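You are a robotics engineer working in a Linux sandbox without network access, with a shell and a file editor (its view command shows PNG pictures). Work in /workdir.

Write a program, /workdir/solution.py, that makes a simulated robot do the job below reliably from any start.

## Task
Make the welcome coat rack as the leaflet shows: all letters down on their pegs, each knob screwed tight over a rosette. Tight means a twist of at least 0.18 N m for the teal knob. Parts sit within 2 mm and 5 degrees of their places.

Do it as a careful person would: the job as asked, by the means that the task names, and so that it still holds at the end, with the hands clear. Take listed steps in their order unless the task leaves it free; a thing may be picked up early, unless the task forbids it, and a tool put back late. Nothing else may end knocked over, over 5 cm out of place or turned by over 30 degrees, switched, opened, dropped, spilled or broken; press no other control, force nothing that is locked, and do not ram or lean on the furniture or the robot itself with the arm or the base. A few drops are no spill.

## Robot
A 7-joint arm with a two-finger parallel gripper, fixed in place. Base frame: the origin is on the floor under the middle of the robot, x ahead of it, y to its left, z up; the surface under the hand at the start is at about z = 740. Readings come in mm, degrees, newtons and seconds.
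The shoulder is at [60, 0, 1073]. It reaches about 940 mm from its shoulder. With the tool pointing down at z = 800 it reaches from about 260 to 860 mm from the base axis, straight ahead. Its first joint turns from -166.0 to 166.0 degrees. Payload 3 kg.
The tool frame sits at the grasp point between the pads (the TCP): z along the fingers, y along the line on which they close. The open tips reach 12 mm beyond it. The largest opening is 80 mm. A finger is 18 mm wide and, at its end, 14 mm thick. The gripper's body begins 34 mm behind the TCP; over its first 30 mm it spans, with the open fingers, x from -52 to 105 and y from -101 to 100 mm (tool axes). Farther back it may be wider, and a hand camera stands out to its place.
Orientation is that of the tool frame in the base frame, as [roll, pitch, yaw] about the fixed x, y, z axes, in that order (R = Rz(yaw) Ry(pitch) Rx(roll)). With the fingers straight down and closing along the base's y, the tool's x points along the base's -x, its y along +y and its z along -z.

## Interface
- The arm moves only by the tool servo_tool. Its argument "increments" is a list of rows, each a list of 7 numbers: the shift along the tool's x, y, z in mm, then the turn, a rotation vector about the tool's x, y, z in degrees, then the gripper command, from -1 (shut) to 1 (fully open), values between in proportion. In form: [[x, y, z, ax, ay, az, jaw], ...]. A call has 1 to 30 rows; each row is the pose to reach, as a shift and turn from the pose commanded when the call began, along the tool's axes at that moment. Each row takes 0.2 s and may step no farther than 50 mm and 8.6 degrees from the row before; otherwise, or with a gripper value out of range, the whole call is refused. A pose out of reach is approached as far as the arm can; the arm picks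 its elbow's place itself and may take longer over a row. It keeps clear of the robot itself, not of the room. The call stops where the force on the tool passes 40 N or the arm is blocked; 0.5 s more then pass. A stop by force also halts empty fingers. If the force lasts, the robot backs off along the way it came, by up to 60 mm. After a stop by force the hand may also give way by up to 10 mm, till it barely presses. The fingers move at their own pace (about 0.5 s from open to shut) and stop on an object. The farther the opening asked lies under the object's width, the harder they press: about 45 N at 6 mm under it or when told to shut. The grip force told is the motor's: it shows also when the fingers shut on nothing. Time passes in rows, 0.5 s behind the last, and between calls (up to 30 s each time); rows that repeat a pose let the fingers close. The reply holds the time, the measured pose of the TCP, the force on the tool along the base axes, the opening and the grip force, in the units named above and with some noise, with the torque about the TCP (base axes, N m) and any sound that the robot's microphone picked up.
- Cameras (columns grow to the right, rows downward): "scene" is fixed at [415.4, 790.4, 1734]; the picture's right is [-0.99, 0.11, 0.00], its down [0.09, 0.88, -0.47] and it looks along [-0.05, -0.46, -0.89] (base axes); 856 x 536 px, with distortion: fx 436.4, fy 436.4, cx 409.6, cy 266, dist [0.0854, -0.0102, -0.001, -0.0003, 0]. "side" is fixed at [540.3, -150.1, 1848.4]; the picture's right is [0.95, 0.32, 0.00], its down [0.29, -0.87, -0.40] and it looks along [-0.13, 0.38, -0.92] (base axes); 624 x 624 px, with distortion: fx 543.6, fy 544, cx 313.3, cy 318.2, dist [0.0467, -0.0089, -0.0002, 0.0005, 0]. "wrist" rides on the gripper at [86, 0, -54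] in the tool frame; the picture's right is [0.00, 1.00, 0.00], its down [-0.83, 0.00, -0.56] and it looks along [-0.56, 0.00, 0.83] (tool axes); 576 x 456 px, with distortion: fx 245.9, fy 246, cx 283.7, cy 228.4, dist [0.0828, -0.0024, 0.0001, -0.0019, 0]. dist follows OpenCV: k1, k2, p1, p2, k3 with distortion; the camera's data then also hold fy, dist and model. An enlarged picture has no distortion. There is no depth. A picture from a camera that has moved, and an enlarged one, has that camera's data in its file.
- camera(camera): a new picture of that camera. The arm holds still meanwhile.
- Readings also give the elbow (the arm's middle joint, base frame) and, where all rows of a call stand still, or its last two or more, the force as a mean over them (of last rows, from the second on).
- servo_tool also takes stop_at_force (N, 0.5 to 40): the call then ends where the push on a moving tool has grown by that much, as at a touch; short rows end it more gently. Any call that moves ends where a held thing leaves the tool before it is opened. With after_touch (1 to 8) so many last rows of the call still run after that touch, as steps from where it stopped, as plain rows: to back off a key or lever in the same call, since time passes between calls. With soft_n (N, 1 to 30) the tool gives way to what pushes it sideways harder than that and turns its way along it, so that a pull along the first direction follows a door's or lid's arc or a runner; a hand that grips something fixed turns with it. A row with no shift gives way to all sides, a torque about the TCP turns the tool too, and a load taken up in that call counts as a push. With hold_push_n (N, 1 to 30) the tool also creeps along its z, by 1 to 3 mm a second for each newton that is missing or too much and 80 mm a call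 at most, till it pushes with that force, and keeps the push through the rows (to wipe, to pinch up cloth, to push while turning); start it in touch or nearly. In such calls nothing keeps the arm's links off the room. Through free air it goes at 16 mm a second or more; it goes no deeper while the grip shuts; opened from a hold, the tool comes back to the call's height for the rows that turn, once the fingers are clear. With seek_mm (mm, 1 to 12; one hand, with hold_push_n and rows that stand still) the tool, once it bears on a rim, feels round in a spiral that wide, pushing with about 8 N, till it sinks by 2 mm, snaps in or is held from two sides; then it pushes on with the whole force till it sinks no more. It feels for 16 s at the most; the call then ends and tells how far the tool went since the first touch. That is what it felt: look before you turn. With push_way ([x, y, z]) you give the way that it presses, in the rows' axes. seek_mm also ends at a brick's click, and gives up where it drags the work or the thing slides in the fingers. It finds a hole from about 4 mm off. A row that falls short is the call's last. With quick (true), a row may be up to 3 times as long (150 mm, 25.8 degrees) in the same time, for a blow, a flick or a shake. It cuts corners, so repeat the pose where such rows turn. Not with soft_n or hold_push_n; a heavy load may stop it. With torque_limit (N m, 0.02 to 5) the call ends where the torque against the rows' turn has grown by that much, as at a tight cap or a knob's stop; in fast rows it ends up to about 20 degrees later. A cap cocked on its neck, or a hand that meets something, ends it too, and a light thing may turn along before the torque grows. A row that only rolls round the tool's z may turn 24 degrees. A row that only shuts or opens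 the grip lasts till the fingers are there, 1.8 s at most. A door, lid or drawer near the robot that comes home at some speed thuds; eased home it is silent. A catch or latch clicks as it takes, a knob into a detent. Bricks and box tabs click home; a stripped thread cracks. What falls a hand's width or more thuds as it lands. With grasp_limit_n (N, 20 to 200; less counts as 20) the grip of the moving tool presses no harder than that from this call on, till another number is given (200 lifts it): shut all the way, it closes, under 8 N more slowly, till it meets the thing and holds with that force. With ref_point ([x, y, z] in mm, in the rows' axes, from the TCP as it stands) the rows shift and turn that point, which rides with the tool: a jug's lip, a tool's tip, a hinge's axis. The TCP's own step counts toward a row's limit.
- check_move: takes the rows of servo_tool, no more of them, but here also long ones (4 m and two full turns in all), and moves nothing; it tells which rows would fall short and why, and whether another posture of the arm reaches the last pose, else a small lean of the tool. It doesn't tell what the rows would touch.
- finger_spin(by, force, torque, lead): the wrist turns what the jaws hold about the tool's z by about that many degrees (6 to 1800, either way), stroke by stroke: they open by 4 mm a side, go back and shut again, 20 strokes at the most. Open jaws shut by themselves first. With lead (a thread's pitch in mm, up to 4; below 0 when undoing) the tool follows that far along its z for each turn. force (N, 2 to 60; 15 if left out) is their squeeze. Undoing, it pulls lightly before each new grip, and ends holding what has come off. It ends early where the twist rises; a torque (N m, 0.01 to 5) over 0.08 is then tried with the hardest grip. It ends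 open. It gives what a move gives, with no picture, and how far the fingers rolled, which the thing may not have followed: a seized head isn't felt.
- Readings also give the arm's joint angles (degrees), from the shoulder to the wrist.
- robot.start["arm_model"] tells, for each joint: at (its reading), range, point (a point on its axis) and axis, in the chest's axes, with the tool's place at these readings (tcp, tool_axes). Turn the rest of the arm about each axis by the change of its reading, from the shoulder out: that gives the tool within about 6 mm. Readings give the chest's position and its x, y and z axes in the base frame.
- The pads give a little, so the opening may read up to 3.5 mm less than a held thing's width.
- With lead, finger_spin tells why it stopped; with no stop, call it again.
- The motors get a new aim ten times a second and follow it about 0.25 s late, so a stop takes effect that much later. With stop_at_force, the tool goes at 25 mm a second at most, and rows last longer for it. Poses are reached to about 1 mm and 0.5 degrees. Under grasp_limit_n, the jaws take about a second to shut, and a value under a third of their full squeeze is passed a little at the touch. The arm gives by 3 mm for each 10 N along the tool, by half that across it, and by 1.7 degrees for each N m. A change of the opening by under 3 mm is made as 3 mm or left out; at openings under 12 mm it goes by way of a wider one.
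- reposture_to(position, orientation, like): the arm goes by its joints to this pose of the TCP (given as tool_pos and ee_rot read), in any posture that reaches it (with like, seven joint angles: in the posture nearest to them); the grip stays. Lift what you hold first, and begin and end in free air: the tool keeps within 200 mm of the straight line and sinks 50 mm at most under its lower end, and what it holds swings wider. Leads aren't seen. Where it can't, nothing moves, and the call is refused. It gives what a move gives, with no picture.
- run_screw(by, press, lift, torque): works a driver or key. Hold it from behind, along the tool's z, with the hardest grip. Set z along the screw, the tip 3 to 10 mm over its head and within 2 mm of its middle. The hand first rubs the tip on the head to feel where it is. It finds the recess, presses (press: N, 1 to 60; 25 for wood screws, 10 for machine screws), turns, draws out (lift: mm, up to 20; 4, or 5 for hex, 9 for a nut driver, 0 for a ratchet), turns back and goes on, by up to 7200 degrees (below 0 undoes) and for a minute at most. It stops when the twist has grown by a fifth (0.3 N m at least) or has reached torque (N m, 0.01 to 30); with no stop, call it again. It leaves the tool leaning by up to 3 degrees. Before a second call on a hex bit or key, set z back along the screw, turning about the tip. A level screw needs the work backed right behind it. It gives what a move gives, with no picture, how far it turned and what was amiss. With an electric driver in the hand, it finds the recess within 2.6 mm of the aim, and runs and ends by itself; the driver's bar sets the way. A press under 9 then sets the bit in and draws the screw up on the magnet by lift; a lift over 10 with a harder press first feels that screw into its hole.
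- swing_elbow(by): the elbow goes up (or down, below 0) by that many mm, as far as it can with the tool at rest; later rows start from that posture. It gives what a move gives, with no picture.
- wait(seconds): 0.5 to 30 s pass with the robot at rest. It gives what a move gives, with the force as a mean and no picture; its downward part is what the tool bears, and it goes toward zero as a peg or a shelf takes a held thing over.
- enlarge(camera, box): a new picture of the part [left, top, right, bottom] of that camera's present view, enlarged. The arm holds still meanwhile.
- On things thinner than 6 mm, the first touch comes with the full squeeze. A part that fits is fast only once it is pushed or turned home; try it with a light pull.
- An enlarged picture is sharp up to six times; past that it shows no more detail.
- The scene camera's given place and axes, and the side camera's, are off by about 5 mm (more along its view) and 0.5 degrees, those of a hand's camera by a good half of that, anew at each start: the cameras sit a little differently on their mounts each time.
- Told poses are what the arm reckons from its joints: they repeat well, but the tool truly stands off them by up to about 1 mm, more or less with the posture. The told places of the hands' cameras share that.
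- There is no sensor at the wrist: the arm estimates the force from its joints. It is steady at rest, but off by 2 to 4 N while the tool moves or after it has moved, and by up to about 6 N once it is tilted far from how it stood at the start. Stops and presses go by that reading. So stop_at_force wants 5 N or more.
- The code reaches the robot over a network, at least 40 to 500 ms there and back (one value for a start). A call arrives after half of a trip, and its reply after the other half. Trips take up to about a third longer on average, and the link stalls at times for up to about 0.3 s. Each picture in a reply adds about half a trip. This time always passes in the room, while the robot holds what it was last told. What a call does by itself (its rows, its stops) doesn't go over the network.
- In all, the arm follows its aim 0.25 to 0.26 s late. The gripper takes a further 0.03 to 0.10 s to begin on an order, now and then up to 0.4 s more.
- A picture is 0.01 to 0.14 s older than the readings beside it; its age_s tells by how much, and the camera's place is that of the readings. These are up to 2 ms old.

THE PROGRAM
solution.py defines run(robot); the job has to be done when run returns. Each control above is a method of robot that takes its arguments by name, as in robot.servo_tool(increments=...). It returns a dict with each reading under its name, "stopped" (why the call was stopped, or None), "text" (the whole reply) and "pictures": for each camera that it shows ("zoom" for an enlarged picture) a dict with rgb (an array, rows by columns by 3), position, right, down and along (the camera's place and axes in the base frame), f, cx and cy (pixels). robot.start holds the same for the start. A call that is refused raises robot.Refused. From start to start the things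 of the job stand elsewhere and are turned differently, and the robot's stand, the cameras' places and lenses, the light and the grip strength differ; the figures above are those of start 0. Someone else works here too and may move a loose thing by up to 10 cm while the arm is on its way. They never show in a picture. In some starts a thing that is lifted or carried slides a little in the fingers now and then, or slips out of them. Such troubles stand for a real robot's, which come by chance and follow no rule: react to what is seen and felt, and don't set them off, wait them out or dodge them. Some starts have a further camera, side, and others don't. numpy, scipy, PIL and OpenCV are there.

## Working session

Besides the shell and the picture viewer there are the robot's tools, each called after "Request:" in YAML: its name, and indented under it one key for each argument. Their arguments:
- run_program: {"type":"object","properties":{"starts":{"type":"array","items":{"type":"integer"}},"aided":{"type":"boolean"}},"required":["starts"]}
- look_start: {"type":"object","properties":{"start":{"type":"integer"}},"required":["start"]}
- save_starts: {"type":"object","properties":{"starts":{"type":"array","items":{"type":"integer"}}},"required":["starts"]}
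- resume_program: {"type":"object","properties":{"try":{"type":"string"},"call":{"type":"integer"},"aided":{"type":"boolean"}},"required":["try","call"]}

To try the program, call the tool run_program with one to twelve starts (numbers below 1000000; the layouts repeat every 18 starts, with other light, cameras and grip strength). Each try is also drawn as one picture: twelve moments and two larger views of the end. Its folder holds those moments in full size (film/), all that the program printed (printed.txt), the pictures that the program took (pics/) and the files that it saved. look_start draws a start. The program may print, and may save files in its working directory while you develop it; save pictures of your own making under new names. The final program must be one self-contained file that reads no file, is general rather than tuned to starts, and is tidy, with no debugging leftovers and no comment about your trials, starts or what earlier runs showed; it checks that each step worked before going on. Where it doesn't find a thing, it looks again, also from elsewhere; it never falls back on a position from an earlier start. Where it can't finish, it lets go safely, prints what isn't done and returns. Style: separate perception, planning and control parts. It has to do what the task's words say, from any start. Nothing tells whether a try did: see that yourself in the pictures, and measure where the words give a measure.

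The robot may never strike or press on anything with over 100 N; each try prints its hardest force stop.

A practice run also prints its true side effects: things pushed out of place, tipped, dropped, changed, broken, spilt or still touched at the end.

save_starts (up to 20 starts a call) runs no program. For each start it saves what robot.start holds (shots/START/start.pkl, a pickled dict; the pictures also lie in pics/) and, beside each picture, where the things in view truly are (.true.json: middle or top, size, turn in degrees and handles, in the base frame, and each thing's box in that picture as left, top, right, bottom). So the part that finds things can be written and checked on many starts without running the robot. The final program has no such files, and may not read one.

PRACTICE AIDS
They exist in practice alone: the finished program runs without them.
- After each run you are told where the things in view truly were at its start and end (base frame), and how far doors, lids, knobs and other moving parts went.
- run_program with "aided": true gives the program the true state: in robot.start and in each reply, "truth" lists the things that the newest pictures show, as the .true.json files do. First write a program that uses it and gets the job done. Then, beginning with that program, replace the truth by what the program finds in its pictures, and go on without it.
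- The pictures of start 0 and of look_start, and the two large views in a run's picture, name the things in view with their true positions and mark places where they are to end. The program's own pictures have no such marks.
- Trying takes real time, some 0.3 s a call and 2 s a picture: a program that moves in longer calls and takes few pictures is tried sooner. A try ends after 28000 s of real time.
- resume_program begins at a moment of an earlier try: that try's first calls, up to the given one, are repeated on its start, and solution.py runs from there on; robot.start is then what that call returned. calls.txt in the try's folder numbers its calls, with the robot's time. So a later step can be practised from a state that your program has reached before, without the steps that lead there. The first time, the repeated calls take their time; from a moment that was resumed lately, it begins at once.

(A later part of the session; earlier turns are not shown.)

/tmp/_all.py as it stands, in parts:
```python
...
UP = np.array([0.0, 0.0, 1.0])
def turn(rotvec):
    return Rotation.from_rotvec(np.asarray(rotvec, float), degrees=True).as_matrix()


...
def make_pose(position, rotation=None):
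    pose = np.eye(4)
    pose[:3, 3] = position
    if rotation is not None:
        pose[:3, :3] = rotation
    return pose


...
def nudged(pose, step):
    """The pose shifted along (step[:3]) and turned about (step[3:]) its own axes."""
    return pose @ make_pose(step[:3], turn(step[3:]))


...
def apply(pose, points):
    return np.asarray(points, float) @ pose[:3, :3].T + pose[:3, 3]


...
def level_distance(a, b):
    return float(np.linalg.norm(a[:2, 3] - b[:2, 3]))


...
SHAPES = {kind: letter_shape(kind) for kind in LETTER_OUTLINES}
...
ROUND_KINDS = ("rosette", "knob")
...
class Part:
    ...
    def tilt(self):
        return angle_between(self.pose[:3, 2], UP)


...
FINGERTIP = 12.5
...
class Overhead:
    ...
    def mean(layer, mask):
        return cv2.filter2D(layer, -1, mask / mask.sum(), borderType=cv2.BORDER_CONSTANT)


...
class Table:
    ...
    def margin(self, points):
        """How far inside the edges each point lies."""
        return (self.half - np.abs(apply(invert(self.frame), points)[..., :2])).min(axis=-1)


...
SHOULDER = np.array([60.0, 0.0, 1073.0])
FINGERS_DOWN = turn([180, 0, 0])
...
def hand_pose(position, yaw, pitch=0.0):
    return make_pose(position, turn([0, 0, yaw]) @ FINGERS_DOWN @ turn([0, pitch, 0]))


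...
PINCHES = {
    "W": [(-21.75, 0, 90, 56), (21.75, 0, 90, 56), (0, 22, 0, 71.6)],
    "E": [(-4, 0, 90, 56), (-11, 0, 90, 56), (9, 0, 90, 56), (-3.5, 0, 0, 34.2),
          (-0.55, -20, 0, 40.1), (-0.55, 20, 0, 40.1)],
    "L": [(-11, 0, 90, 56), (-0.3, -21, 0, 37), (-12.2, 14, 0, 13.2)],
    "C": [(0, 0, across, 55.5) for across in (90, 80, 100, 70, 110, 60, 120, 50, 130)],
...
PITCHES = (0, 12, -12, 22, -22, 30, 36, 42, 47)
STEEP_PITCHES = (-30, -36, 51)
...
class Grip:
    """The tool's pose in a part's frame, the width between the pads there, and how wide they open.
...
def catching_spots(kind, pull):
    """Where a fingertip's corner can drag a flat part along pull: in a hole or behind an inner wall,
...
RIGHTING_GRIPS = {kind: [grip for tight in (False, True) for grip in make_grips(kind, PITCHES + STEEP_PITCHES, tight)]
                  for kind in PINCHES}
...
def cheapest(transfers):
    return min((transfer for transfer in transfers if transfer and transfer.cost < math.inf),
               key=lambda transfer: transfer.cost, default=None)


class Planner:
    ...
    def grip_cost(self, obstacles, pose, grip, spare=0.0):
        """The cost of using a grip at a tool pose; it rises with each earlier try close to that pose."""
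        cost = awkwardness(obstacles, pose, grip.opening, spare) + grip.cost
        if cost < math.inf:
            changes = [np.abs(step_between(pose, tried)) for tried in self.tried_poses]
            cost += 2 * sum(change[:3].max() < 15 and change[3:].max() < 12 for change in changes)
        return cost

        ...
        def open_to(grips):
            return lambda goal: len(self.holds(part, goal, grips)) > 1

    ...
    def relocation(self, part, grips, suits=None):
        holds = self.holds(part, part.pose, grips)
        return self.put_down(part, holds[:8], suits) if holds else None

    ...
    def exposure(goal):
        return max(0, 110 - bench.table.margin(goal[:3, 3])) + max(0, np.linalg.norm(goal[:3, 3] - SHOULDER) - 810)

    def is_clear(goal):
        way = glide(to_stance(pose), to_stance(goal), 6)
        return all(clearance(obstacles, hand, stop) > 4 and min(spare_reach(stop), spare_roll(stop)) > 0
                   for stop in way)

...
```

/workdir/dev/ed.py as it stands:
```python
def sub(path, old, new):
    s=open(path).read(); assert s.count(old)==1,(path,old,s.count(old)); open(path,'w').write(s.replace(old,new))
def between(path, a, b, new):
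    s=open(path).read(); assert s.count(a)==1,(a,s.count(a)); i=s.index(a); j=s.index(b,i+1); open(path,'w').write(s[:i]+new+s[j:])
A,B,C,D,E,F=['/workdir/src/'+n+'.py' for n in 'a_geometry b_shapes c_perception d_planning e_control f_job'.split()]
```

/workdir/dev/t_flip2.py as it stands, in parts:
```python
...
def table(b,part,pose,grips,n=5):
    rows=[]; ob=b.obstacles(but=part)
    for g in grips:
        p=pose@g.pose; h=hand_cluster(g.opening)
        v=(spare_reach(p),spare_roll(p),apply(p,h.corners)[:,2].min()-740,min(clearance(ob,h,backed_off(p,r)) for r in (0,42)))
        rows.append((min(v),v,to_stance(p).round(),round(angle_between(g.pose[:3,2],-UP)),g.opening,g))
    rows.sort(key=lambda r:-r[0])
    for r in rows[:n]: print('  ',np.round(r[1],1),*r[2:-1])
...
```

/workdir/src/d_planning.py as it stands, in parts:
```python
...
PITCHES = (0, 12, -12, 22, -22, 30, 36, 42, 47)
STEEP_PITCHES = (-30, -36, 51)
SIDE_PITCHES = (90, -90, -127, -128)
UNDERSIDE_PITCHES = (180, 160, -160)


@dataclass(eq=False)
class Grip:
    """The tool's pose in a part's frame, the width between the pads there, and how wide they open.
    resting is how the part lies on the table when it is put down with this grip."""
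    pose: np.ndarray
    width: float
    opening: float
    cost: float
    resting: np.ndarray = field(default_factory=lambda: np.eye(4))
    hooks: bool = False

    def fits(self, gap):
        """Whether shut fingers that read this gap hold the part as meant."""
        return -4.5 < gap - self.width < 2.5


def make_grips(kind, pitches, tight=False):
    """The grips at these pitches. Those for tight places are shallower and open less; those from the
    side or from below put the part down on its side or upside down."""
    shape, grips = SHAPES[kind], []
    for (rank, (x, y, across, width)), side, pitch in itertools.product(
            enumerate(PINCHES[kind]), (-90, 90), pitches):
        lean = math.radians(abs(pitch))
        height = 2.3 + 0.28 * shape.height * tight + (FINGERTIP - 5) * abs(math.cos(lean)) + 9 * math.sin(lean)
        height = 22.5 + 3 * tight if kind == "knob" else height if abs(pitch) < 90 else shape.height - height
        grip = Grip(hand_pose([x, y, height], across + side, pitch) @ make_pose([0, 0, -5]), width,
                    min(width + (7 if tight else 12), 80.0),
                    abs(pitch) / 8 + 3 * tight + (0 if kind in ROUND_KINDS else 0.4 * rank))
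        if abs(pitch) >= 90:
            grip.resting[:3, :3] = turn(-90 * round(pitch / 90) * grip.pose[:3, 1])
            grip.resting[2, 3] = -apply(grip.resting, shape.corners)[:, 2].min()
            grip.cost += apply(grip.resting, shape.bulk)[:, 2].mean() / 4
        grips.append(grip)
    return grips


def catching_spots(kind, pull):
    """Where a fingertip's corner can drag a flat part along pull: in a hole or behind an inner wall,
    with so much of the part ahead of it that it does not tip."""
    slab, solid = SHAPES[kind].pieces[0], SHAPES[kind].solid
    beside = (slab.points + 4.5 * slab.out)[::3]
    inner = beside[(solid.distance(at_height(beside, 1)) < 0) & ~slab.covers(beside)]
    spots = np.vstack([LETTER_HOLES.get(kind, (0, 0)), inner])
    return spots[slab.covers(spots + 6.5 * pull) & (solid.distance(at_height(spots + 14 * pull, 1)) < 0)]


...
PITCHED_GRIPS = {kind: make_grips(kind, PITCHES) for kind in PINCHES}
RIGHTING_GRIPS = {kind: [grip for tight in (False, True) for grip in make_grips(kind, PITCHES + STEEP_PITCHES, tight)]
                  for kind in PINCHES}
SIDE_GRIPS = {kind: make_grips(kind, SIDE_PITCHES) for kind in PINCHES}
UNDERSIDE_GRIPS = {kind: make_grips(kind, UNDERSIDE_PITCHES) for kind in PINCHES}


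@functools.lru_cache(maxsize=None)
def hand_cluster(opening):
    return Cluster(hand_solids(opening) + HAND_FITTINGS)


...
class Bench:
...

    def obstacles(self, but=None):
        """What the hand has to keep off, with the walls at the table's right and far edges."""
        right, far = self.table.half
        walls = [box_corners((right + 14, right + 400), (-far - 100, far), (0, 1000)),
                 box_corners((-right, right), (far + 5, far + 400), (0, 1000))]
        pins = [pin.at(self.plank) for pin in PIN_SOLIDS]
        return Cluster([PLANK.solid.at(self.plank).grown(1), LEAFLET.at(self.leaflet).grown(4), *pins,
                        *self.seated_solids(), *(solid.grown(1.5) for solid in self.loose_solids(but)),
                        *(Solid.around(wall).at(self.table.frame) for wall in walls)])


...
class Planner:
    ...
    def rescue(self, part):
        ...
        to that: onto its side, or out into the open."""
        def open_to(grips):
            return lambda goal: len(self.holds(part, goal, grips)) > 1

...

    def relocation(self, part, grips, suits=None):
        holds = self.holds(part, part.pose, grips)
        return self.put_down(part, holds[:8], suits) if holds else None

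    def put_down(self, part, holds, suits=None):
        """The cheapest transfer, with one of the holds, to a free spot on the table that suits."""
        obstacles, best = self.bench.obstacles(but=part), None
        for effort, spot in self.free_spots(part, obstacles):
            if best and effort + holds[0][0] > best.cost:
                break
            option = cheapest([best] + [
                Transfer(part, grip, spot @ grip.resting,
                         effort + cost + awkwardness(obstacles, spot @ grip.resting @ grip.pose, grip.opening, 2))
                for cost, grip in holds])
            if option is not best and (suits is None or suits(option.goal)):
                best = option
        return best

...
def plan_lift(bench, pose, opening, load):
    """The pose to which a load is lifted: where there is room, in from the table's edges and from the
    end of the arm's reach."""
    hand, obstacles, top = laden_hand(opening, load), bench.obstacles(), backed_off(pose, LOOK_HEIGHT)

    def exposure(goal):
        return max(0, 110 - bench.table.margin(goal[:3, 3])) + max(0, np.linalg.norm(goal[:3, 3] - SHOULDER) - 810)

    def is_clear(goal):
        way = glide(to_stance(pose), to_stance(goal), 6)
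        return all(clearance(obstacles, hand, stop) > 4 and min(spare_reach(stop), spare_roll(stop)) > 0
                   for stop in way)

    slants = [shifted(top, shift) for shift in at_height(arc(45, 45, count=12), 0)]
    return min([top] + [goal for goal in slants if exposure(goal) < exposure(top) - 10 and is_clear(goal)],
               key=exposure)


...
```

```bash
cd /workdir/dev; cat > e5.py <<'EOF'
from ed import *
sub(D,'''STEEP_PITCHES = (-30, -36, 51)
SIDE_PITCHES = (90, -90, -127, -128)
UNDERSIDE_PITCHES = (180, 160, -160)
''','''STEEP_PITCHES = (-30, -36, 51)

# A knob on its side rests at the first of these tilts; let go at the second, it falls onto its side.
KNOB_SIDE_TILT, KNOB_TOPPLING_TILT = 72, 102
''')
sub(D,'''    resting is how the part lies on the table when it is put down with this grip."""
''','''    resting is how the part meets the table when it is put down with this grip."""
''')
between(D,'def make_grips(','def catching_spots(','''def on_table(kind, rotation):
    return make_pose(-(SHAPES[kind].corners @ rotation[2]).min() * UP, rotation)


def make_grips(kind, pitches, tilt=0, tight=False):
    """The grips at these pitches, which put the part down at that tilt. Those for tight places are
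    shallower and open less."""
    shape, grips = SHAPES[kind], []
    for (rank, (x, y, across, width)), side, pitch in itertools.product(
            enumerate(PINCHES[kind]), (-90, 90), pitches):
        lean = math.radians(abs(pitch))
        height = 2.3 + 0.28 * shape.height * tight + (FINGERTIP - 5) * abs(math.cos(lean)) + 9 * math.sin(lean)
        height = 22.5 + 3 * tight if kind == "knob" else height if abs(pitch) < 90 else shape.height - height
        pose = hand_pose([x, y, height], across + side, pitch) @ make_pose([0, 0, -5])
        resting = on_table(kind, turn(-math.copysign(tilt, pitch) * pose[:3, 1]))
        cost = abs(abs(pitch) - tilt) / 8 + 3 * tight + (0 if kind in ROUND_KINDS else 0.4 * rank)
        if tilt:
            cost += apply(resting, shape.bulk)[:, 2].mean() / 4
        grips.append(Grip(pose, width, min(width + (7 if tight else 12), 80.0), cost, resting))
    return grips


def make_end_grips():
    """The grips on the top and the foot of a knob that lies on its side."""
    height, grips = SHAPES["knob"].height - 0.5, []
    for around, roll in itertools.product(range(0, 360, 15), (-90, 90)):
        pose = nudged(hand_pose(height / 2 * UP, around, 90), [0, 0, -10, 0, 0, roll])
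        resting = on_table("knob", FINGERS_DOWN @ pose[:3, :3].T)
        grips.append(Grip(pose, height, height + 8, 10.0, resting))
    return grips


''')
between(D,'RIGHTING_GRIPS = {','@functools.lru_cache(maxsize=None)\ndef hand_cluster','''RIGHTING_GRIPS = {kind: [grip for tight in (False, True)
                         for grip in make_grips(kind, PITCHES + STEEP_PITCHES, 0, tight)] for kind in PINCHES}
SIDE_GRIPS = {kind: make_grips(kind, (90, -90, -127, -128), 90) for kind in PINCHES}
SIDE_GRIPS["knob"] = make_grips("knob", (60, -60, 75, -75, 90, -90, 110), KNOB_SIDE_TILT)
TOPPLING_GRIPS = dict.fromkeys(PINCHES, [])
TOPPLING_GRIPS["knob"] = make_grips("knob", (-130, -134, 148, 152), KNOB_TOPPLING_TILT) + make_end_grips()
UNDERSIDE_GRIPS = {kind: make_grips(kind, (180, 160, -160), 180) for kind in PINCHES}


''')
between(D,'''        def open_to(grips):''','''    def relocation(self''','''        def open_to(*choices):
            return lambda goal: level_distance(goal, part.pose) > 30 and any(
                len(self.holds(part, goal, grips, spare=2)) > 1 for grips in choices)

        return (self.relocation(part, RIGHTING_GRIPS)
                or self.relocation(part, SIDE_GRIPS, open_to(RIGHTING_GRIPS))
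                or self.relocation(part, TOPPLING_GRIPS, open_to(SIDE_GRIPS))
                or self.relocation(part, UNDERSIDE_GRIPS, open_to(SIDE_GRIPS, TOPPLING_GRIPS)))

    def holds(self, part, pose, grips, spare=0.0):
        """The (cost, grip) of the grips that can take the part if it lies at this pose, cheapest first."""
        obstacles = self.bench.obstacles(but=part)
        holds = [(self.grip_cost(obstacles, pose @ grip.pose, grip, spare), grip) for grip in grips[part.kind]]
        return sorted((hold for hold in holds if hold[0] < math.inf), key=lambda hold: hold[0])

''')
sub(D,'''                break
            option = cheapest([best] + [''','''                break
            effort += self.bench.exposure(spot) / 25
            option = cheapest([best] + [''')
sub(D,'''    def obstacles(self, but=None):
''','''    def exposure(self, pose):
        """By how many mm a pose is too near the table's edges or the end of the arm's reach for a part
        that might roll."""
        return max(0, 110 - self.table.margin(pose[:3, 3])) + max(0, np.linalg.norm(pose[:3, 3] - SHOULDER) - 810)

    def obstacles(self, but=None):
''')
sub(D,'''    def exposure(goal):
        return max(0, 110 - bench.table.margin(goal[:3, 3])) + max(0, np.linalg.norm(goal[:3, 3] - SHOULDER) - 810)

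''','')
sub(D,'''    return min([top] + [goal for goal in slants if exposure(goal) < exposure(top) - 10 and is_clear(goal)],
               key=exposure)
''','''    safer = [goal for goal in slants if bench.exposure(goal) < bench.exposure(top) - 10 and is_clear(goal)]
    return min(safer, key=bench.exposure, default=top)
''')
EOF
python3 e5.py; export OMP_NUM_THREADS=1 OPENBLAS_NUM_THREADS=1; time python3 t_chain3.py 0 108
```

```text
34 r735 edge245 room-1 [90, 'NONE'] 1s
37 r743 edge205 room43 [180, 72, 72, 72, 0] 5s
39 r500 edge112 room-1 [72, 'NONE'] 1s
46 r608 edge309 room-1 [90, 'NONE'] 1s
52 r771 edge253 room11 [90, 'NONE'] 1s
53 r710 edge110 room106 [180, 90, 72, 72, 0] 3s
58 r729 edge240 room-1 [90, 'NONE'] 1s
68 r683 edge291 room24 [180, 180, 90, 72, 0] 8s
71 r726 edge181 room43 [180, 90, 72, 72, 0] 3s
106 r964 edge59 room46 [180, 'NONE'] 1s
ok 102 of 108 steps Counter({(180, 2): 28, (72, 1): 25, (180, 3): 22, (72, 2): 12, (90, 2): 8, (180, 4): 4, (90, 3): 2, (90, 1): 1})
real	1m49.131s
user	3m31.162s
sys	0m0.194s
```

```bash
cd /workdir; ls; ls dev dev/exp; wc -l src/*.py; cat build.sh; cat dev/exp/flips2.py
```

```text
__pycache__
build.sh
dev
pics
runs
shots
solution.py
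src
start0
truth.py
dev:
ba_plank.pkl
ba_plank.py
base.py
calib.pkl
data.py
dig.py
drops.py
e4.py
e5.py
ed.py
exp
final_v1.py
final_v2.py
final_v3.py
furn.pkl
geo.py
lg.sh
lib.py
mont.py
mount.pkl
seq.sh
shim.py
slides.py
src_before_stray
src_v3
swivel.py
t_124.py
t_124b.py
t_c67.py
t_chain.py
t_chain2.py
t_chain3.py
t_chain4.py
t_col.py
t_creep.py
t_crop.py
t_far.py
t_flip.py
t_flip2.py
t_hand.py
t_held0.py
t_held1.py
t_held2.py
t_held3.py
t_hook.py
t_ins.py
t_k.py
t_knob.py
t_knob2.py
t_lift.py
t_map.py
t_margin.py
t_miss.py
t_o.py
t_off.py
t_off2.py
t_off3.py
t_one.py
t_parts.py
t_pics.py
t_plan.py
t_plank.py
t_plank2.py
t_r2.py
t_refit.py
t_rep2.py
t_replay.py
t_ring.py
t_ring2.py
t_ring3.py
t_rk.py
t_route.py
t_slips.py
t_spin.py
t_stray.py
t_survey.py
t_tip.py
t_track.py
t_when.py
t_why.py
t_wrist.py

dev/exp:
ctl.py
drag.py
drops.py
flips.py
flips2.py
hoist.py
hole.py
hole2.py
ins.py
knob.py
knob2.py
moved_plank.py
probe124.py
resume_knob.py
slips.py
survey.py
  179 src/a_geometry.py
  288 src/b_shapes.py
  441 src/c_perception.py
  519 src/d_planning.py
  123 src/e_control.py
  432 src/f_job.py
 1982 total
#!/bin/bash
# build.sh [final | dev [EXTRA...] | exp FILE]
cd /workdir
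case "$1" in
 final) cat src/*.py > solution.py;;
 exp) cat src/[a-e]_*.py $2 dev/shim.py > solution.py;;
 *) cat src/*.py dev/shim.py "${@:2}" > solution.py;;
esac
python3 -m py_compile solution.py && wc -l solution.py

# ---- experiment: let a knob fall again and again, and count how often it is stood up
import random as _random
class _Dropped(Exception): pass
def _thread_on2(self, seat, goal):
    arm, bench = self.arm, self.bench
    rnd = _state.setdefault('rnd', _random.Random(int(abs(bench.plank[0, 3]) * 100)))
    if _state['episode'] == _EPISODES: raise _Dropped
    obstacles = bench.obstacles()
    for _ in range(40000):
        p = apply(bench.table.frame, [*(bench.table.half * [rnd.uniform(-0.6, 1), rnd.uniform(-1, 1)]), rnd.uniform(55, 70)])
        pose = hand_pose(p, rnd.uniform(0, 360), rnd.choice((-1, 1)) * rnd.uniform(60, 90))
        if bench.table.margin(p) > 105 and np.linalg.norm(p - SHOULDER) < 850 and obstacles.clearance(Cluster([SHAPES['knob'].solid]), make_pose(p * [1, 1, 0] + 740 * UP)) > 15 and awkwardness(obstacles, pose, 80.0, 6) < 2: break
    else:
        print('no drop pose'); raise _Dropped
    self.pilot.travel(shifted(pose, 50 * UP)); arm.move(pose, 12.0)
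    arm.set_opening(self.grip.opening); arm.load = None; arm.move(shifted(pose, 50 * UP), 12.0)
    log('FORCED DROP', p); raise _Dropped
Job.thread_on = _thread_on2
_EPISODES = 5
def _assemble(self):
    self.prepare(); seat = self.bench.seats[11]; out = []
    for s in self.bench.seats[7:10]: s.filled = False
    for _state['episode'] in range(_EPISODES + 1):
        n = self.arm.robot.n
        try:
            if _state['episode']:
                self.recover(Planner(self.bench, seat)); out.append(f'#{n}{[round(p.tilt) for p in self.bench.strays()]}{self.scout.missing_kinds() or ""}')
            self.fill(seat)
        except _Dropped: out.append(f'+{self.arm.robot.n - n}{[round(p.tilt) for p in self.bench.strays()] or ""}')
        except Setback as e: out.append(f'GAVE UP {e}'); break
    print(*out)
Job.assemble = _assemble
Job.withdraw = lambda self: None
```

```bash
cd /workdir; cat src/a_geometry.py src/b_shapes.py
```

```text
"""Assembles the WELCOME coat rack: letters on their pegs, then rosettes, then knobs.

The file has five parts: geometry, shapes, perception, planning and control, and ends with the job
itself. Lengths are in mm, angles in degrees, and poses are 4 x 4 matrices in the base frame.
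"""
import collections
import contextlib
import functools
import itertools
import math
from dataclasses import dataclass, field

import cv2
import numpy as np
from scipy.ndimage import gaussian_filter1d, map_coordinates
from scipy.optimize import least_squares
from scipy.spatial import ConvexHull
from scipy.spatial.transform import Rotation


# ======================================================================================
# Geometry
# ======================================================================================

UP = np.array([0.0, 0.0, 1.0])


def turn(rotvec):
    return Rotation.from_rotvec(np.asarray(rotvec, float), degrees=True).as_matrix()


def turn_vector(rotation):
    return Rotation.from_matrix(rotation).as_rotvec(degrees=True)


def make_pose(position, rotation=None):
    pose = np.eye(4)
    pose[:3, 3] = position
    if rotation is not None:
        pose[:3, :3] = rotation
    return pose


def level_pose(x, y, z, yaw=0.0):
    return make_pose([x, y, z], turn([0, 0, yaw]))


def shifted(pose, shift):
    """The pose moved along the base axes."""
    return make_pose(pose[:3, 3] + shift, pose[:3, :3])


def nudged(pose, step):
    """The pose shifted along (step[:3]) and turned about (step[3:]) its own axes."""
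    return pose @ make_pose(step[:3], turn(step[3:]))


def step_between(start, end):
    """The step by which nudged() takes start to end."""
    change = invert(start) @ end
    return np.r_[change[:3, 3], turn_vector(change[:3, :3])]


def invert(pose):
    return make_pose(-pose[:3, :3].T @ pose[:3, 3], pose[:3, :3].T)


def apply(pose, points):
    return np.asarray(points, float) @ pose[:3, :3].T + pose[:3, 3]


def unit(vectors):
    return vectors / np.maximum(np.linalg.norm(vectors, axis=-1, keepdims=True), 1e-9)


def heading(vector):
    return math.degrees(math.atan2(vector[1], vector[0]))


def yaw_of(rotation):
    """The turn about the upright that is left of a rotation once its tilt is taken out."""
    return heading([rotation[0, 0] + rotation[1, 1], rotation[1, 0] - rotation[0, 1]])


def angle_between(a, b):
    return math.degrees(math.acos(np.clip(unit(a) @ unit(b), -1, 1)))


def level_distance(a, b):
    return float(np.linalg.norm(a[:2, 3] - b[:2, 3]))


def at_height(points, z):
    return np.c_[points, np.full(len(points), float(z))]


def arc(rx, ry, start=0.0, end=360.0, count=48, centre=(0.0, 0.0)):
    angles = np.radians(np.linspace(start, end, count, endpoint=abs(end - start) < 360))
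    return np.c_[rx * np.cos(angles), ry * np.sin(angles)] + centre


def box_corners(xs, ys, zs):
    return np.array(list(itertools.product(xs, ys, zs)), float)


def along_loop(corners, spacing):
    """Evenly spaced places on a closed polygon, each as (side number, share of that side)."""
    lengths = np.linalg.norm(np.roll(corners, -1, axis=0) - corners, axis=1)
    ends = np.r_[0, np.cumsum(lengths)]
    places = np.arange(spacing / 2, ends[-1], spacing)
    side = np.searchsorted(ends, places, side="right") - 1
    return side, ((places - ends[side]) / lengths[side])[:, None]


def loop_points(corners, spacing):
    """Evenly spaced points of a closed polygon, with its direction at each."""
    side, share = along_loop(corners, spacing)
    steps = (np.roll(corners, -1, axis=0) - corners)[side]
    return corners[side] + share * steps, unit(steps)


def revolved(profile, count, centre=(0.0, 0.0)):
    """Points of the surface that a list of (radius, height) sweeps about an upright axis."""
    return np.vstack([at_height(arc(r, r, count=count, centre=centre), z) for r, z in profile])


@dataclass
class Solid:
    """A convex body: its corners, the planes that bound it, and a margin all round."""
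    corners: np.ndarray
    planes: np.ndarray
    margin: float = 0.0

    @classmethod
    def around(cls, points):
        hull = ConvexHull(points)
        return cls(hull.points[hull.vertices], np.unique(hull.equations.round(4), axis=0))

    def at(self, pose):
        return Solid(apply(pose, self.corners), self.planes @ invert(pose), self.margin)

    def grown(self, margin):
        return Solid(self.corners, self.planes, self.margin + margin)

    def heights(self, points):
        return points @ self.planes[:, :3].T + self.planes[:, 3] - self.margin

    def distance(self, points):
        """A lower bound of each point's distance from the body; negative inside it."""
        return self.heights(points).max(axis=-1)

    def hides(self, points, eye):
        """For each point, whether the body lies between it and the eye."""
        near, far = self.heights(points), self.heights(eye)
        with np.errstate(divide="ignore", invalid="ignore"):
            crossing = near / (near - far)
        enter = np.where(near > 0, np.where(far > 0, np.inf, crossing), 0).max(axis=1)
        leave = np.where((near <= 0) & (far > 0), crossing, 1).min(axis=1)
        return enter < leave


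class Cluster:
    """Several solids, stacked so that distances to them are quick to find."""

    def __init__(self, solids):
        self.corners = np.vstack([solid.corners for solid in solids])
        self.planes = np.vstack([solid.planes for solid in solids])
        self.margins = np.array([solid.margin for solid in solids])
        self.first_corners = np.cumsum([0] + [len(solid.corners) for solid in solids[:-1]])
        self.first_planes = np.cumsum([0] + [len(solid.planes) for solid in solids[:-1]])

    def separations(self, other, pose):
        heights = apply(pose, other.corners) @ self.planes[:, :3].T + self.planes[:, 3]
        return np.maximum.reduceat(np.minimum.reduceat(heights, other.first_corners), self.first_planes, 1)

    def clearance(self, other, pose):
        """A lower bound of the distance to another cluster that stands at this pose."""
        gaps = np.maximum(self.separations(other, pose), other.separations(self, invert(pose)).T)
        return float((gaps - self.margins - other.margins[:, None]).min())


# ======================================================================================
# Shapes: what the kit, the leaflet and the hand look like
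# ======================================================================================

class Slab:
    """Flat-topped material inside closed outlines, which have the material on their left."""

    def __init__(self, outlines, top, rounding, bottom=0.0, spacing=2.0, slack=0.25, crease=False):
        samples = [loop_points(outline, spacing) for outline in outlines]
        self.points, self.along = (np.vstack(column) for column in zip(*samples))
        self.out = self.along[:, ::-1] * [1, -1]
        self.top, self.bottom, self.rounding = top, bottom, rounding
        self.slack, self.crease = slack, crease
        self.origin = self.points.min(axis=0) - 3
        self.cells = np.zeros(self.cell(self.points.max(axis=0) + 3)[::-1], np.uint8)
        cv2.fillPoly(self.cells, [self.cell(outline) for outline in outlines], 1)

    def cell(self, points):
        return np.round(2 * (points - self.origin)).astype(np.int32)

    def covers(self, points):
        cells = np.clip(self.cell(points), 0, np.array(self.cells.shape[::-1]) - 1)
        return self.cells[cells[..., 1], cells[..., 0]] > 0

    def mirrored(self, points):
        return points * [1, 1, -1] + (self.bottom + self.top) * UP

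    def edges(self, eye):
        """Points and directions of the edges that an eye at this place sees."""
        if 2 * eye[2] < self.bottom + self.top:
            points, along = self.edges(self.mirrored(eye))
            return self.mirrored(points), along
        sight = eye - at_height(self.points, self.top)
        lean = np.arctan2(-(sight[:, :2] * self.out).sum(axis=1), sight[:, 2])
        facing = lean < 0
        rim = np.where(facing, math.pi / 4, lean)
        upper = np.c_[self.points + self.out * self.rounding * (np.cos(rim)[:, None] - 1),
                      self.top + self.rounding * (np.sin(rim) - 1)]
        lower = at_height(self.points, self.bottom)
        rise = (eye - lower)[:, :2] * (self.top - self.bottom) / (eye[2] - self.bottom)
        shaded = self.covers(self.points + self.out + rise * np.linspace(0, 1.1, 6)[:, None, None])
        see_upper = ~facing | (self.crease & (lean < -0.3))
        see_lower = facing & ~shaded.any(axis=0)
        along = at_height(self.along, 0)
        return (np.vstack([upper[see_upper], lower[see_lower]]),
                np.vstack([along[see_upper], along[see_lower]]))


class Turned:
    """A convex solid of revolution, seen by its silhouette."""

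    def __init__(self, profile, centre=(0.0, 0.0), spacing=2.0, slack=0.25):
        self.points = revolved(profile, 40, centre)
        self.spacing, self.slack = spacing, slack

    def edges(self, eye):
        sight = self.points - eye
        middle = sight.mean(axis=0)
        axes = np.linalg.svd(middle[None])[2]
        flat = sight @ axes[1:].T * (middle @ middle / (sight @ middle))[:, None]
        hull = cv2.convexHull(flat.astype(np.float32), returnPoints=False).ravel()
        side, share = along_loop(flat[hull], self.spacing)
        first, second = self.points[hull[side]], self.points[np.roll(hull, -1)[side]]
        return first + share * (second - first), unit(second - first)


class Line:
    """A closed level line, such as the rim of a hole, that shows from above (side 1) or below (-1)."""

    def __init__(self, corners, side=1, spacing=1.5, slack=0.25):
        self.points, self.along = loop_points(corners, spacing)
        self.side, self.slack = side, slack

    def edges(self, eye):
        seen = self.side * (eye[2] - self.points[:, 2]) > 0
        return self.points[seen], self.along[seen]


@dataclass
class Shape:
    """A thing's edges, its convex hull and points spread through its bulk, in its own frame."""
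    pieces: list
    corners: np.ndarray
    bulk: np.ndarray = None
    screens: list = field(default_factory=list)

    def __post_init__(self):
        self.solid = Solid.around(self.corners)
        self.height = self.corners[:, 2].max()
        self.middle = make_pose(self.height / 2 * UP)

    def edges(self, eye):
        found = [piece.edges(eye) for piece in self.pieces]
        points, along = (np.vstack(column) for column in zip(*found))
        slack = np.concatenate([np.full(len(f[0]), p.slack) for f, p in zip(found, self.pieces)])
        seen = np.ones(len(points), bool)
        for screen in self.screens:
            seen &= ~screen.hides(points, eye)
        return points[seen], along[seen], slack[seen]


def mirrored(right_half):
    """A whole outline from its right half, which starts and ends on the axis of symmetry."""
    half = np.array(right_half, float)
    return np.vstack([half, half[-2:0:-1] * [-1, 1]])


def ring(radius, height, centre=(0.0, 0.0)):
    return Line(at_height(arc(radius, radius, centre=centre), height), 1 if height else -1)


LETTER_THICKNESS = 16.0
LETTER_OUTLINES = {
    "W": [mirrored([(0, -5.3), (10.0, -28), (21.2, -28), (35.8, 28), (22.1, 28), (13.8, -3.7),
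                    (3.9, 18.7), (0, 18.7)])],
    "E": [np.array([(-20.6, -28), (19.5, -28), (19.5, -15.9), (-7.45, -15.9), (-7.45, -6.05),
                    (13.6, -6.05), (13.6, 6.05), (-7.45, 6.05), (-7.45, 15.9), (19.5, 15.9),
                    (19.5, 28), (-20.6, 28)])],
    "L": [np.array([(-18.8, -28), (18.25, -28), (18.25, -15.8), (-5.65, -15.8), (-5.65, 28),
                    (-18.8, 28)])],
    "C": [np.vstack([arc(25.95, 28.0, 30.8, 329.2), arc(12.95, 14.9, 331, 29)])],
    "O": [arc(27.1, 28.05), arc(13.85, 14.85)[::-1]],
    "M": [mirrored([(0, -17.5), (3.2, -17.5), (16.8, 5.0), (16.8, -28), (30.05, -28), (30.05, 28),
                    (15.1, 28), (0, 2.85)])],
}
LETTER_HOLES = {
    "W": [(-26.27, 18.5), (26.27, 18.5)],
    "E": [(-14, -21.5), (-14, 21.5)],
    "L": [(-12.25, 21.5), (11.25, -22)],
    "C": [(0, -21.5), (0, 21.5)],
    "O": [(-20.5, 0), (20.5, 0)],
    "M": [(-23.5, -21.5), (23.5, -21.5)],
}


def letter_shape(kind):
    outlines, faces = LETTER_OUTLINES[kind], (0.0, LETTER_THICKNESS)
    slab = Slab(outlines, LETTER_THICKNESS, 0.8, crease=True)
    holes = [ring(3.08, z, centre) for centre in LETTER_HOLES[kind] for z in faces]
    hull = cv2.approxPolyDP(cv2.convexHull(outlines[0].astype(np.float32)), 0.5, True)[:, 0]
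    inside = slab.points - 2 * slab.out
    return Shape([slab, *holes], np.vstack([at_height(hull, z) for z in faces]),
                 np.vstack([at_height(inside[::4], 14), at_height(inside[2::4], 2)]))


def rosette_shape():
    circle = arc(1, 1, count=144)
    scallop = circle * (1 + 0.029 * np.cos(12 * np.arctan2(circle[:, 1:], circle[:, :1])))
    creases = [Line(at_height(radius * scallop, z), spacing=3.0) for radius, z in ((21.16, 10), (17.12, 8.45))]
    holes = [ring(3.34, z) for z in (0.0, 10.0)]
    return Shape([Slab([23.7 * scallop], 8.0, 0.0, bottom=0.85, crease=True), *creases, *holes],
                 revolved([(24.4, 0), (24.4, 10)], 12), revolved([(10, 5), (21, 2), (21, 7)], 16))


KNOB_FOOT = [(10.55, 0), (8.9, 6)]
KNOB_NECK = [(8.6, 2), (8, 9), (9, 14)]
KNOB_BULB = [(8.8, 12.5), (12.9, 15.9), (17.3, 20.5), (18.05, 27.7), (15, 34), (5.35, 36.5)]


def knob_shape():
    screens = [Solid.around(revolved(p, 12)).grown(-0.2) for p in (KNOB_NECK, KNOB_BULB)]
    rings = [ring(3.3, 0), ring(15, 34), ring(5.35, 36.5)]
    return Shape([Turned(KNOB_FOOT, spacing=1.0), Turned(KNOB_BULB, slack=0.5), *rings],
                 revolved([(11, 0), (18.7, 21), (18.7, 29), (13, 37)], 8),
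                 revolved([(7, 12), (15, 21), (16, 27), (12, 33)], 12), screens)


SHAPES = {kind: letter_shape(kind) for kind in LETTER_OUTLINES}
SHAPES.update(rosette=rosette_shape(), knob=knob_shape())
ROUND_KINDS = ("rosette", "knob")
ONE_SIDED_KINDS = ("L", "rosette", "knob")
TWIN_YAWS = {"O": (0, 180), "rosette": range(0, 360, 30), "knob": range(0, 360, 30)}


def nearest_twin(kind, pose, other):
    """Of the poses in which a part looks the same as in this one, the nearest to the other."""
    twins = [pose @ level_pose(0, 0, 0, yaw) for yaw in TWIN_YAWS.get(kind, (0,))]
    return max(twins, key=lambda twin: twin[:3, 0] @ other[:3, 0])


@dataclass(eq=False)
class Part:
    kind: str
    pose: np.ndarray

    @property
    def solid(self):
        return SHAPES[self.kind].solid.at(self.pose)

    @property
    def middle(self):
        return (self.pose @ SHAPES[self.kind].middle)[:3, 3]

    @property
    def tilt(self):
        return angle_between(self.pose[:3, 2], UP)


@dataclass(eq=False)
class Seat:
    """A place in the plank's frame (origin on its top face) and the kind of part that goes there."""
    kind: str
    place: tuple
    filled: bool = False


def leaflet_steps():
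    """The seats, grouped and ordered as the steps of the leaflet."""
    word = [Seat(kind, (x, 35.0, 0.0)) for kind, x in
            zip("WELCOME", (-168.5, -103.0, -54.75, -0.5, 56.5, 123.5, 184.0))]
    studs = [(x, -41.0) for x in (-145.0, 0.0, 145.0)]
    return [word[:3], word[3:],
            [Seat("rosette", (*stud, 0.0)) for stud in studs],
            [Seat("knob", (*stud, 10.0)) for stud in studs]]


PLANK_HALF = np.array([235.0, 82.5])
PLANK_THICKNESS = 22.0
PEG = [(2.55, 0), (2.55, 13.75), (1.6, 15.3)]
STUD = [(3.1, 0), (3.1, 18.7), (2.1, 20.5)]
THREAD_PITCH = 1.0
THREAD_LENGTH = 6.1
PINS = [(PEG, np.add(seat.place[:2], hole)) for step in leaflet_steps()[:2] for seat in step
        for hole in LETTER_HOLES[seat.kind]]
PINS += [(STUD, np.array(seat.place[:2])) for seat in leaflet_steps()[2]]


def plank_shape():
    notches = [arc(18, 18, start, start - 90, 6, PLANK_HALF * corner) for start, corner in
               ((270, (1, 1)), (360, (-1, 1)), (90, (-1, -1)), (180, (1, -1)))]
    body = Slab([np.vstack(notches) - [0, 0.3]], 0.0, 3.2, bottom=-PLANK_THICKNESS, spacing=6.0, slack=0.6)
    return Shape([body, *(Turned(profile, centre) for profile, centre in PINS)],
                 box_corners(*(PLANK_HALF[:, None] * [-1, 1]), (-PLANK_THICKNESS, 0)))


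PLANK = plank_shape()
PIN_SOLIDS = [Solid.around(revolved(profile, 4, centre)) for profile, centre in PINS]


class Rack:
    """The plank with the parts that sit on it. They have some play, so their edges count for less."""

    def __init__(self, seats):
        self.members = [(SHAPES[seat.kind], np.array(seat.place)) for seat in seats]
        self.solids = [shape.solid.at(make_pose(place)) for shape, place in self.members]

    def edges(self, eye):
        found = [(None, *PLANK.edges(eye))]
        for (shape, place), solid in zip(self.members, self.solids):
            points, along, slack = (column[::3] for column in shape.edges(eye - place))
            found.append((solid, points + place, along, slack + 0.5))
        kept = []
        for own, points, along, slack in found:
            seen = np.ones(len(points), bool)
            for solid in self.solids:
                if solid is not own:
                    seen &= ~solid.hides(points, eye)
            kept.append((points[seen], along[seen], slack[seen]))
        return tuple(np.concatenate(column) for column in zip(*kept))


LEAFLET_HALF_WIDTH = 210.0
LEAFLET = Solid.around([(x, y, z) for x in (-LEAFLET_HALF_WIDTH, LEAFLET_HALF_WIDTH)
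                        for y, z in ((0, 0), (193, 0), (135, 265), (150, 265))])


FINGERTIP = 12.5
CAMERA_PLACE = (86.0, 0.0, -54.0)
HAND_BODY = Solid.around(np.vstack([box_corners((-20, 20), (-93, 93), (-34,)),
                                    box_corners((-20, 20), (-101, 101), (-48, -110))]))
HAND_FITTINGS = [
    Solid.around(box_corners((-53, -20), (-17, 17), (-45, -82))),
    Solid.around([(x, y, z) for x, z in ((20, -70), (95, -49), (110, -69), (91, -83), (20, -110))
                  for y in (-14, 14)]),
    Solid.around(box_corners((-25, 25), (-90, 0), (-110, -150))),
    Solid.around(revolved([(48, -110), (52, -280)], 8))]
WRIST = Cluster([Solid.around(box_corners((-200, -33), (-130, 65), (-150, -280)))])


def hand_solids(opening):
    """The pads and shanks of both fingers and the gripper's body, in the tool frame."""
    half = opening / 2
    pad = box_corners((-9, 9), (half, half + 14), (-6, FINGERTIP))
    shank = np.vstack([box_corners((-9, 9), (half, half + 14), (-4,)),
                       box_corners((-11, 11), (half, half + 26), (-22, -36))])
    return [Solid.around(block * [1, side, 1]) for side in (-1, 1) for block in (pad, shank)] + [HAND_BODY]
```

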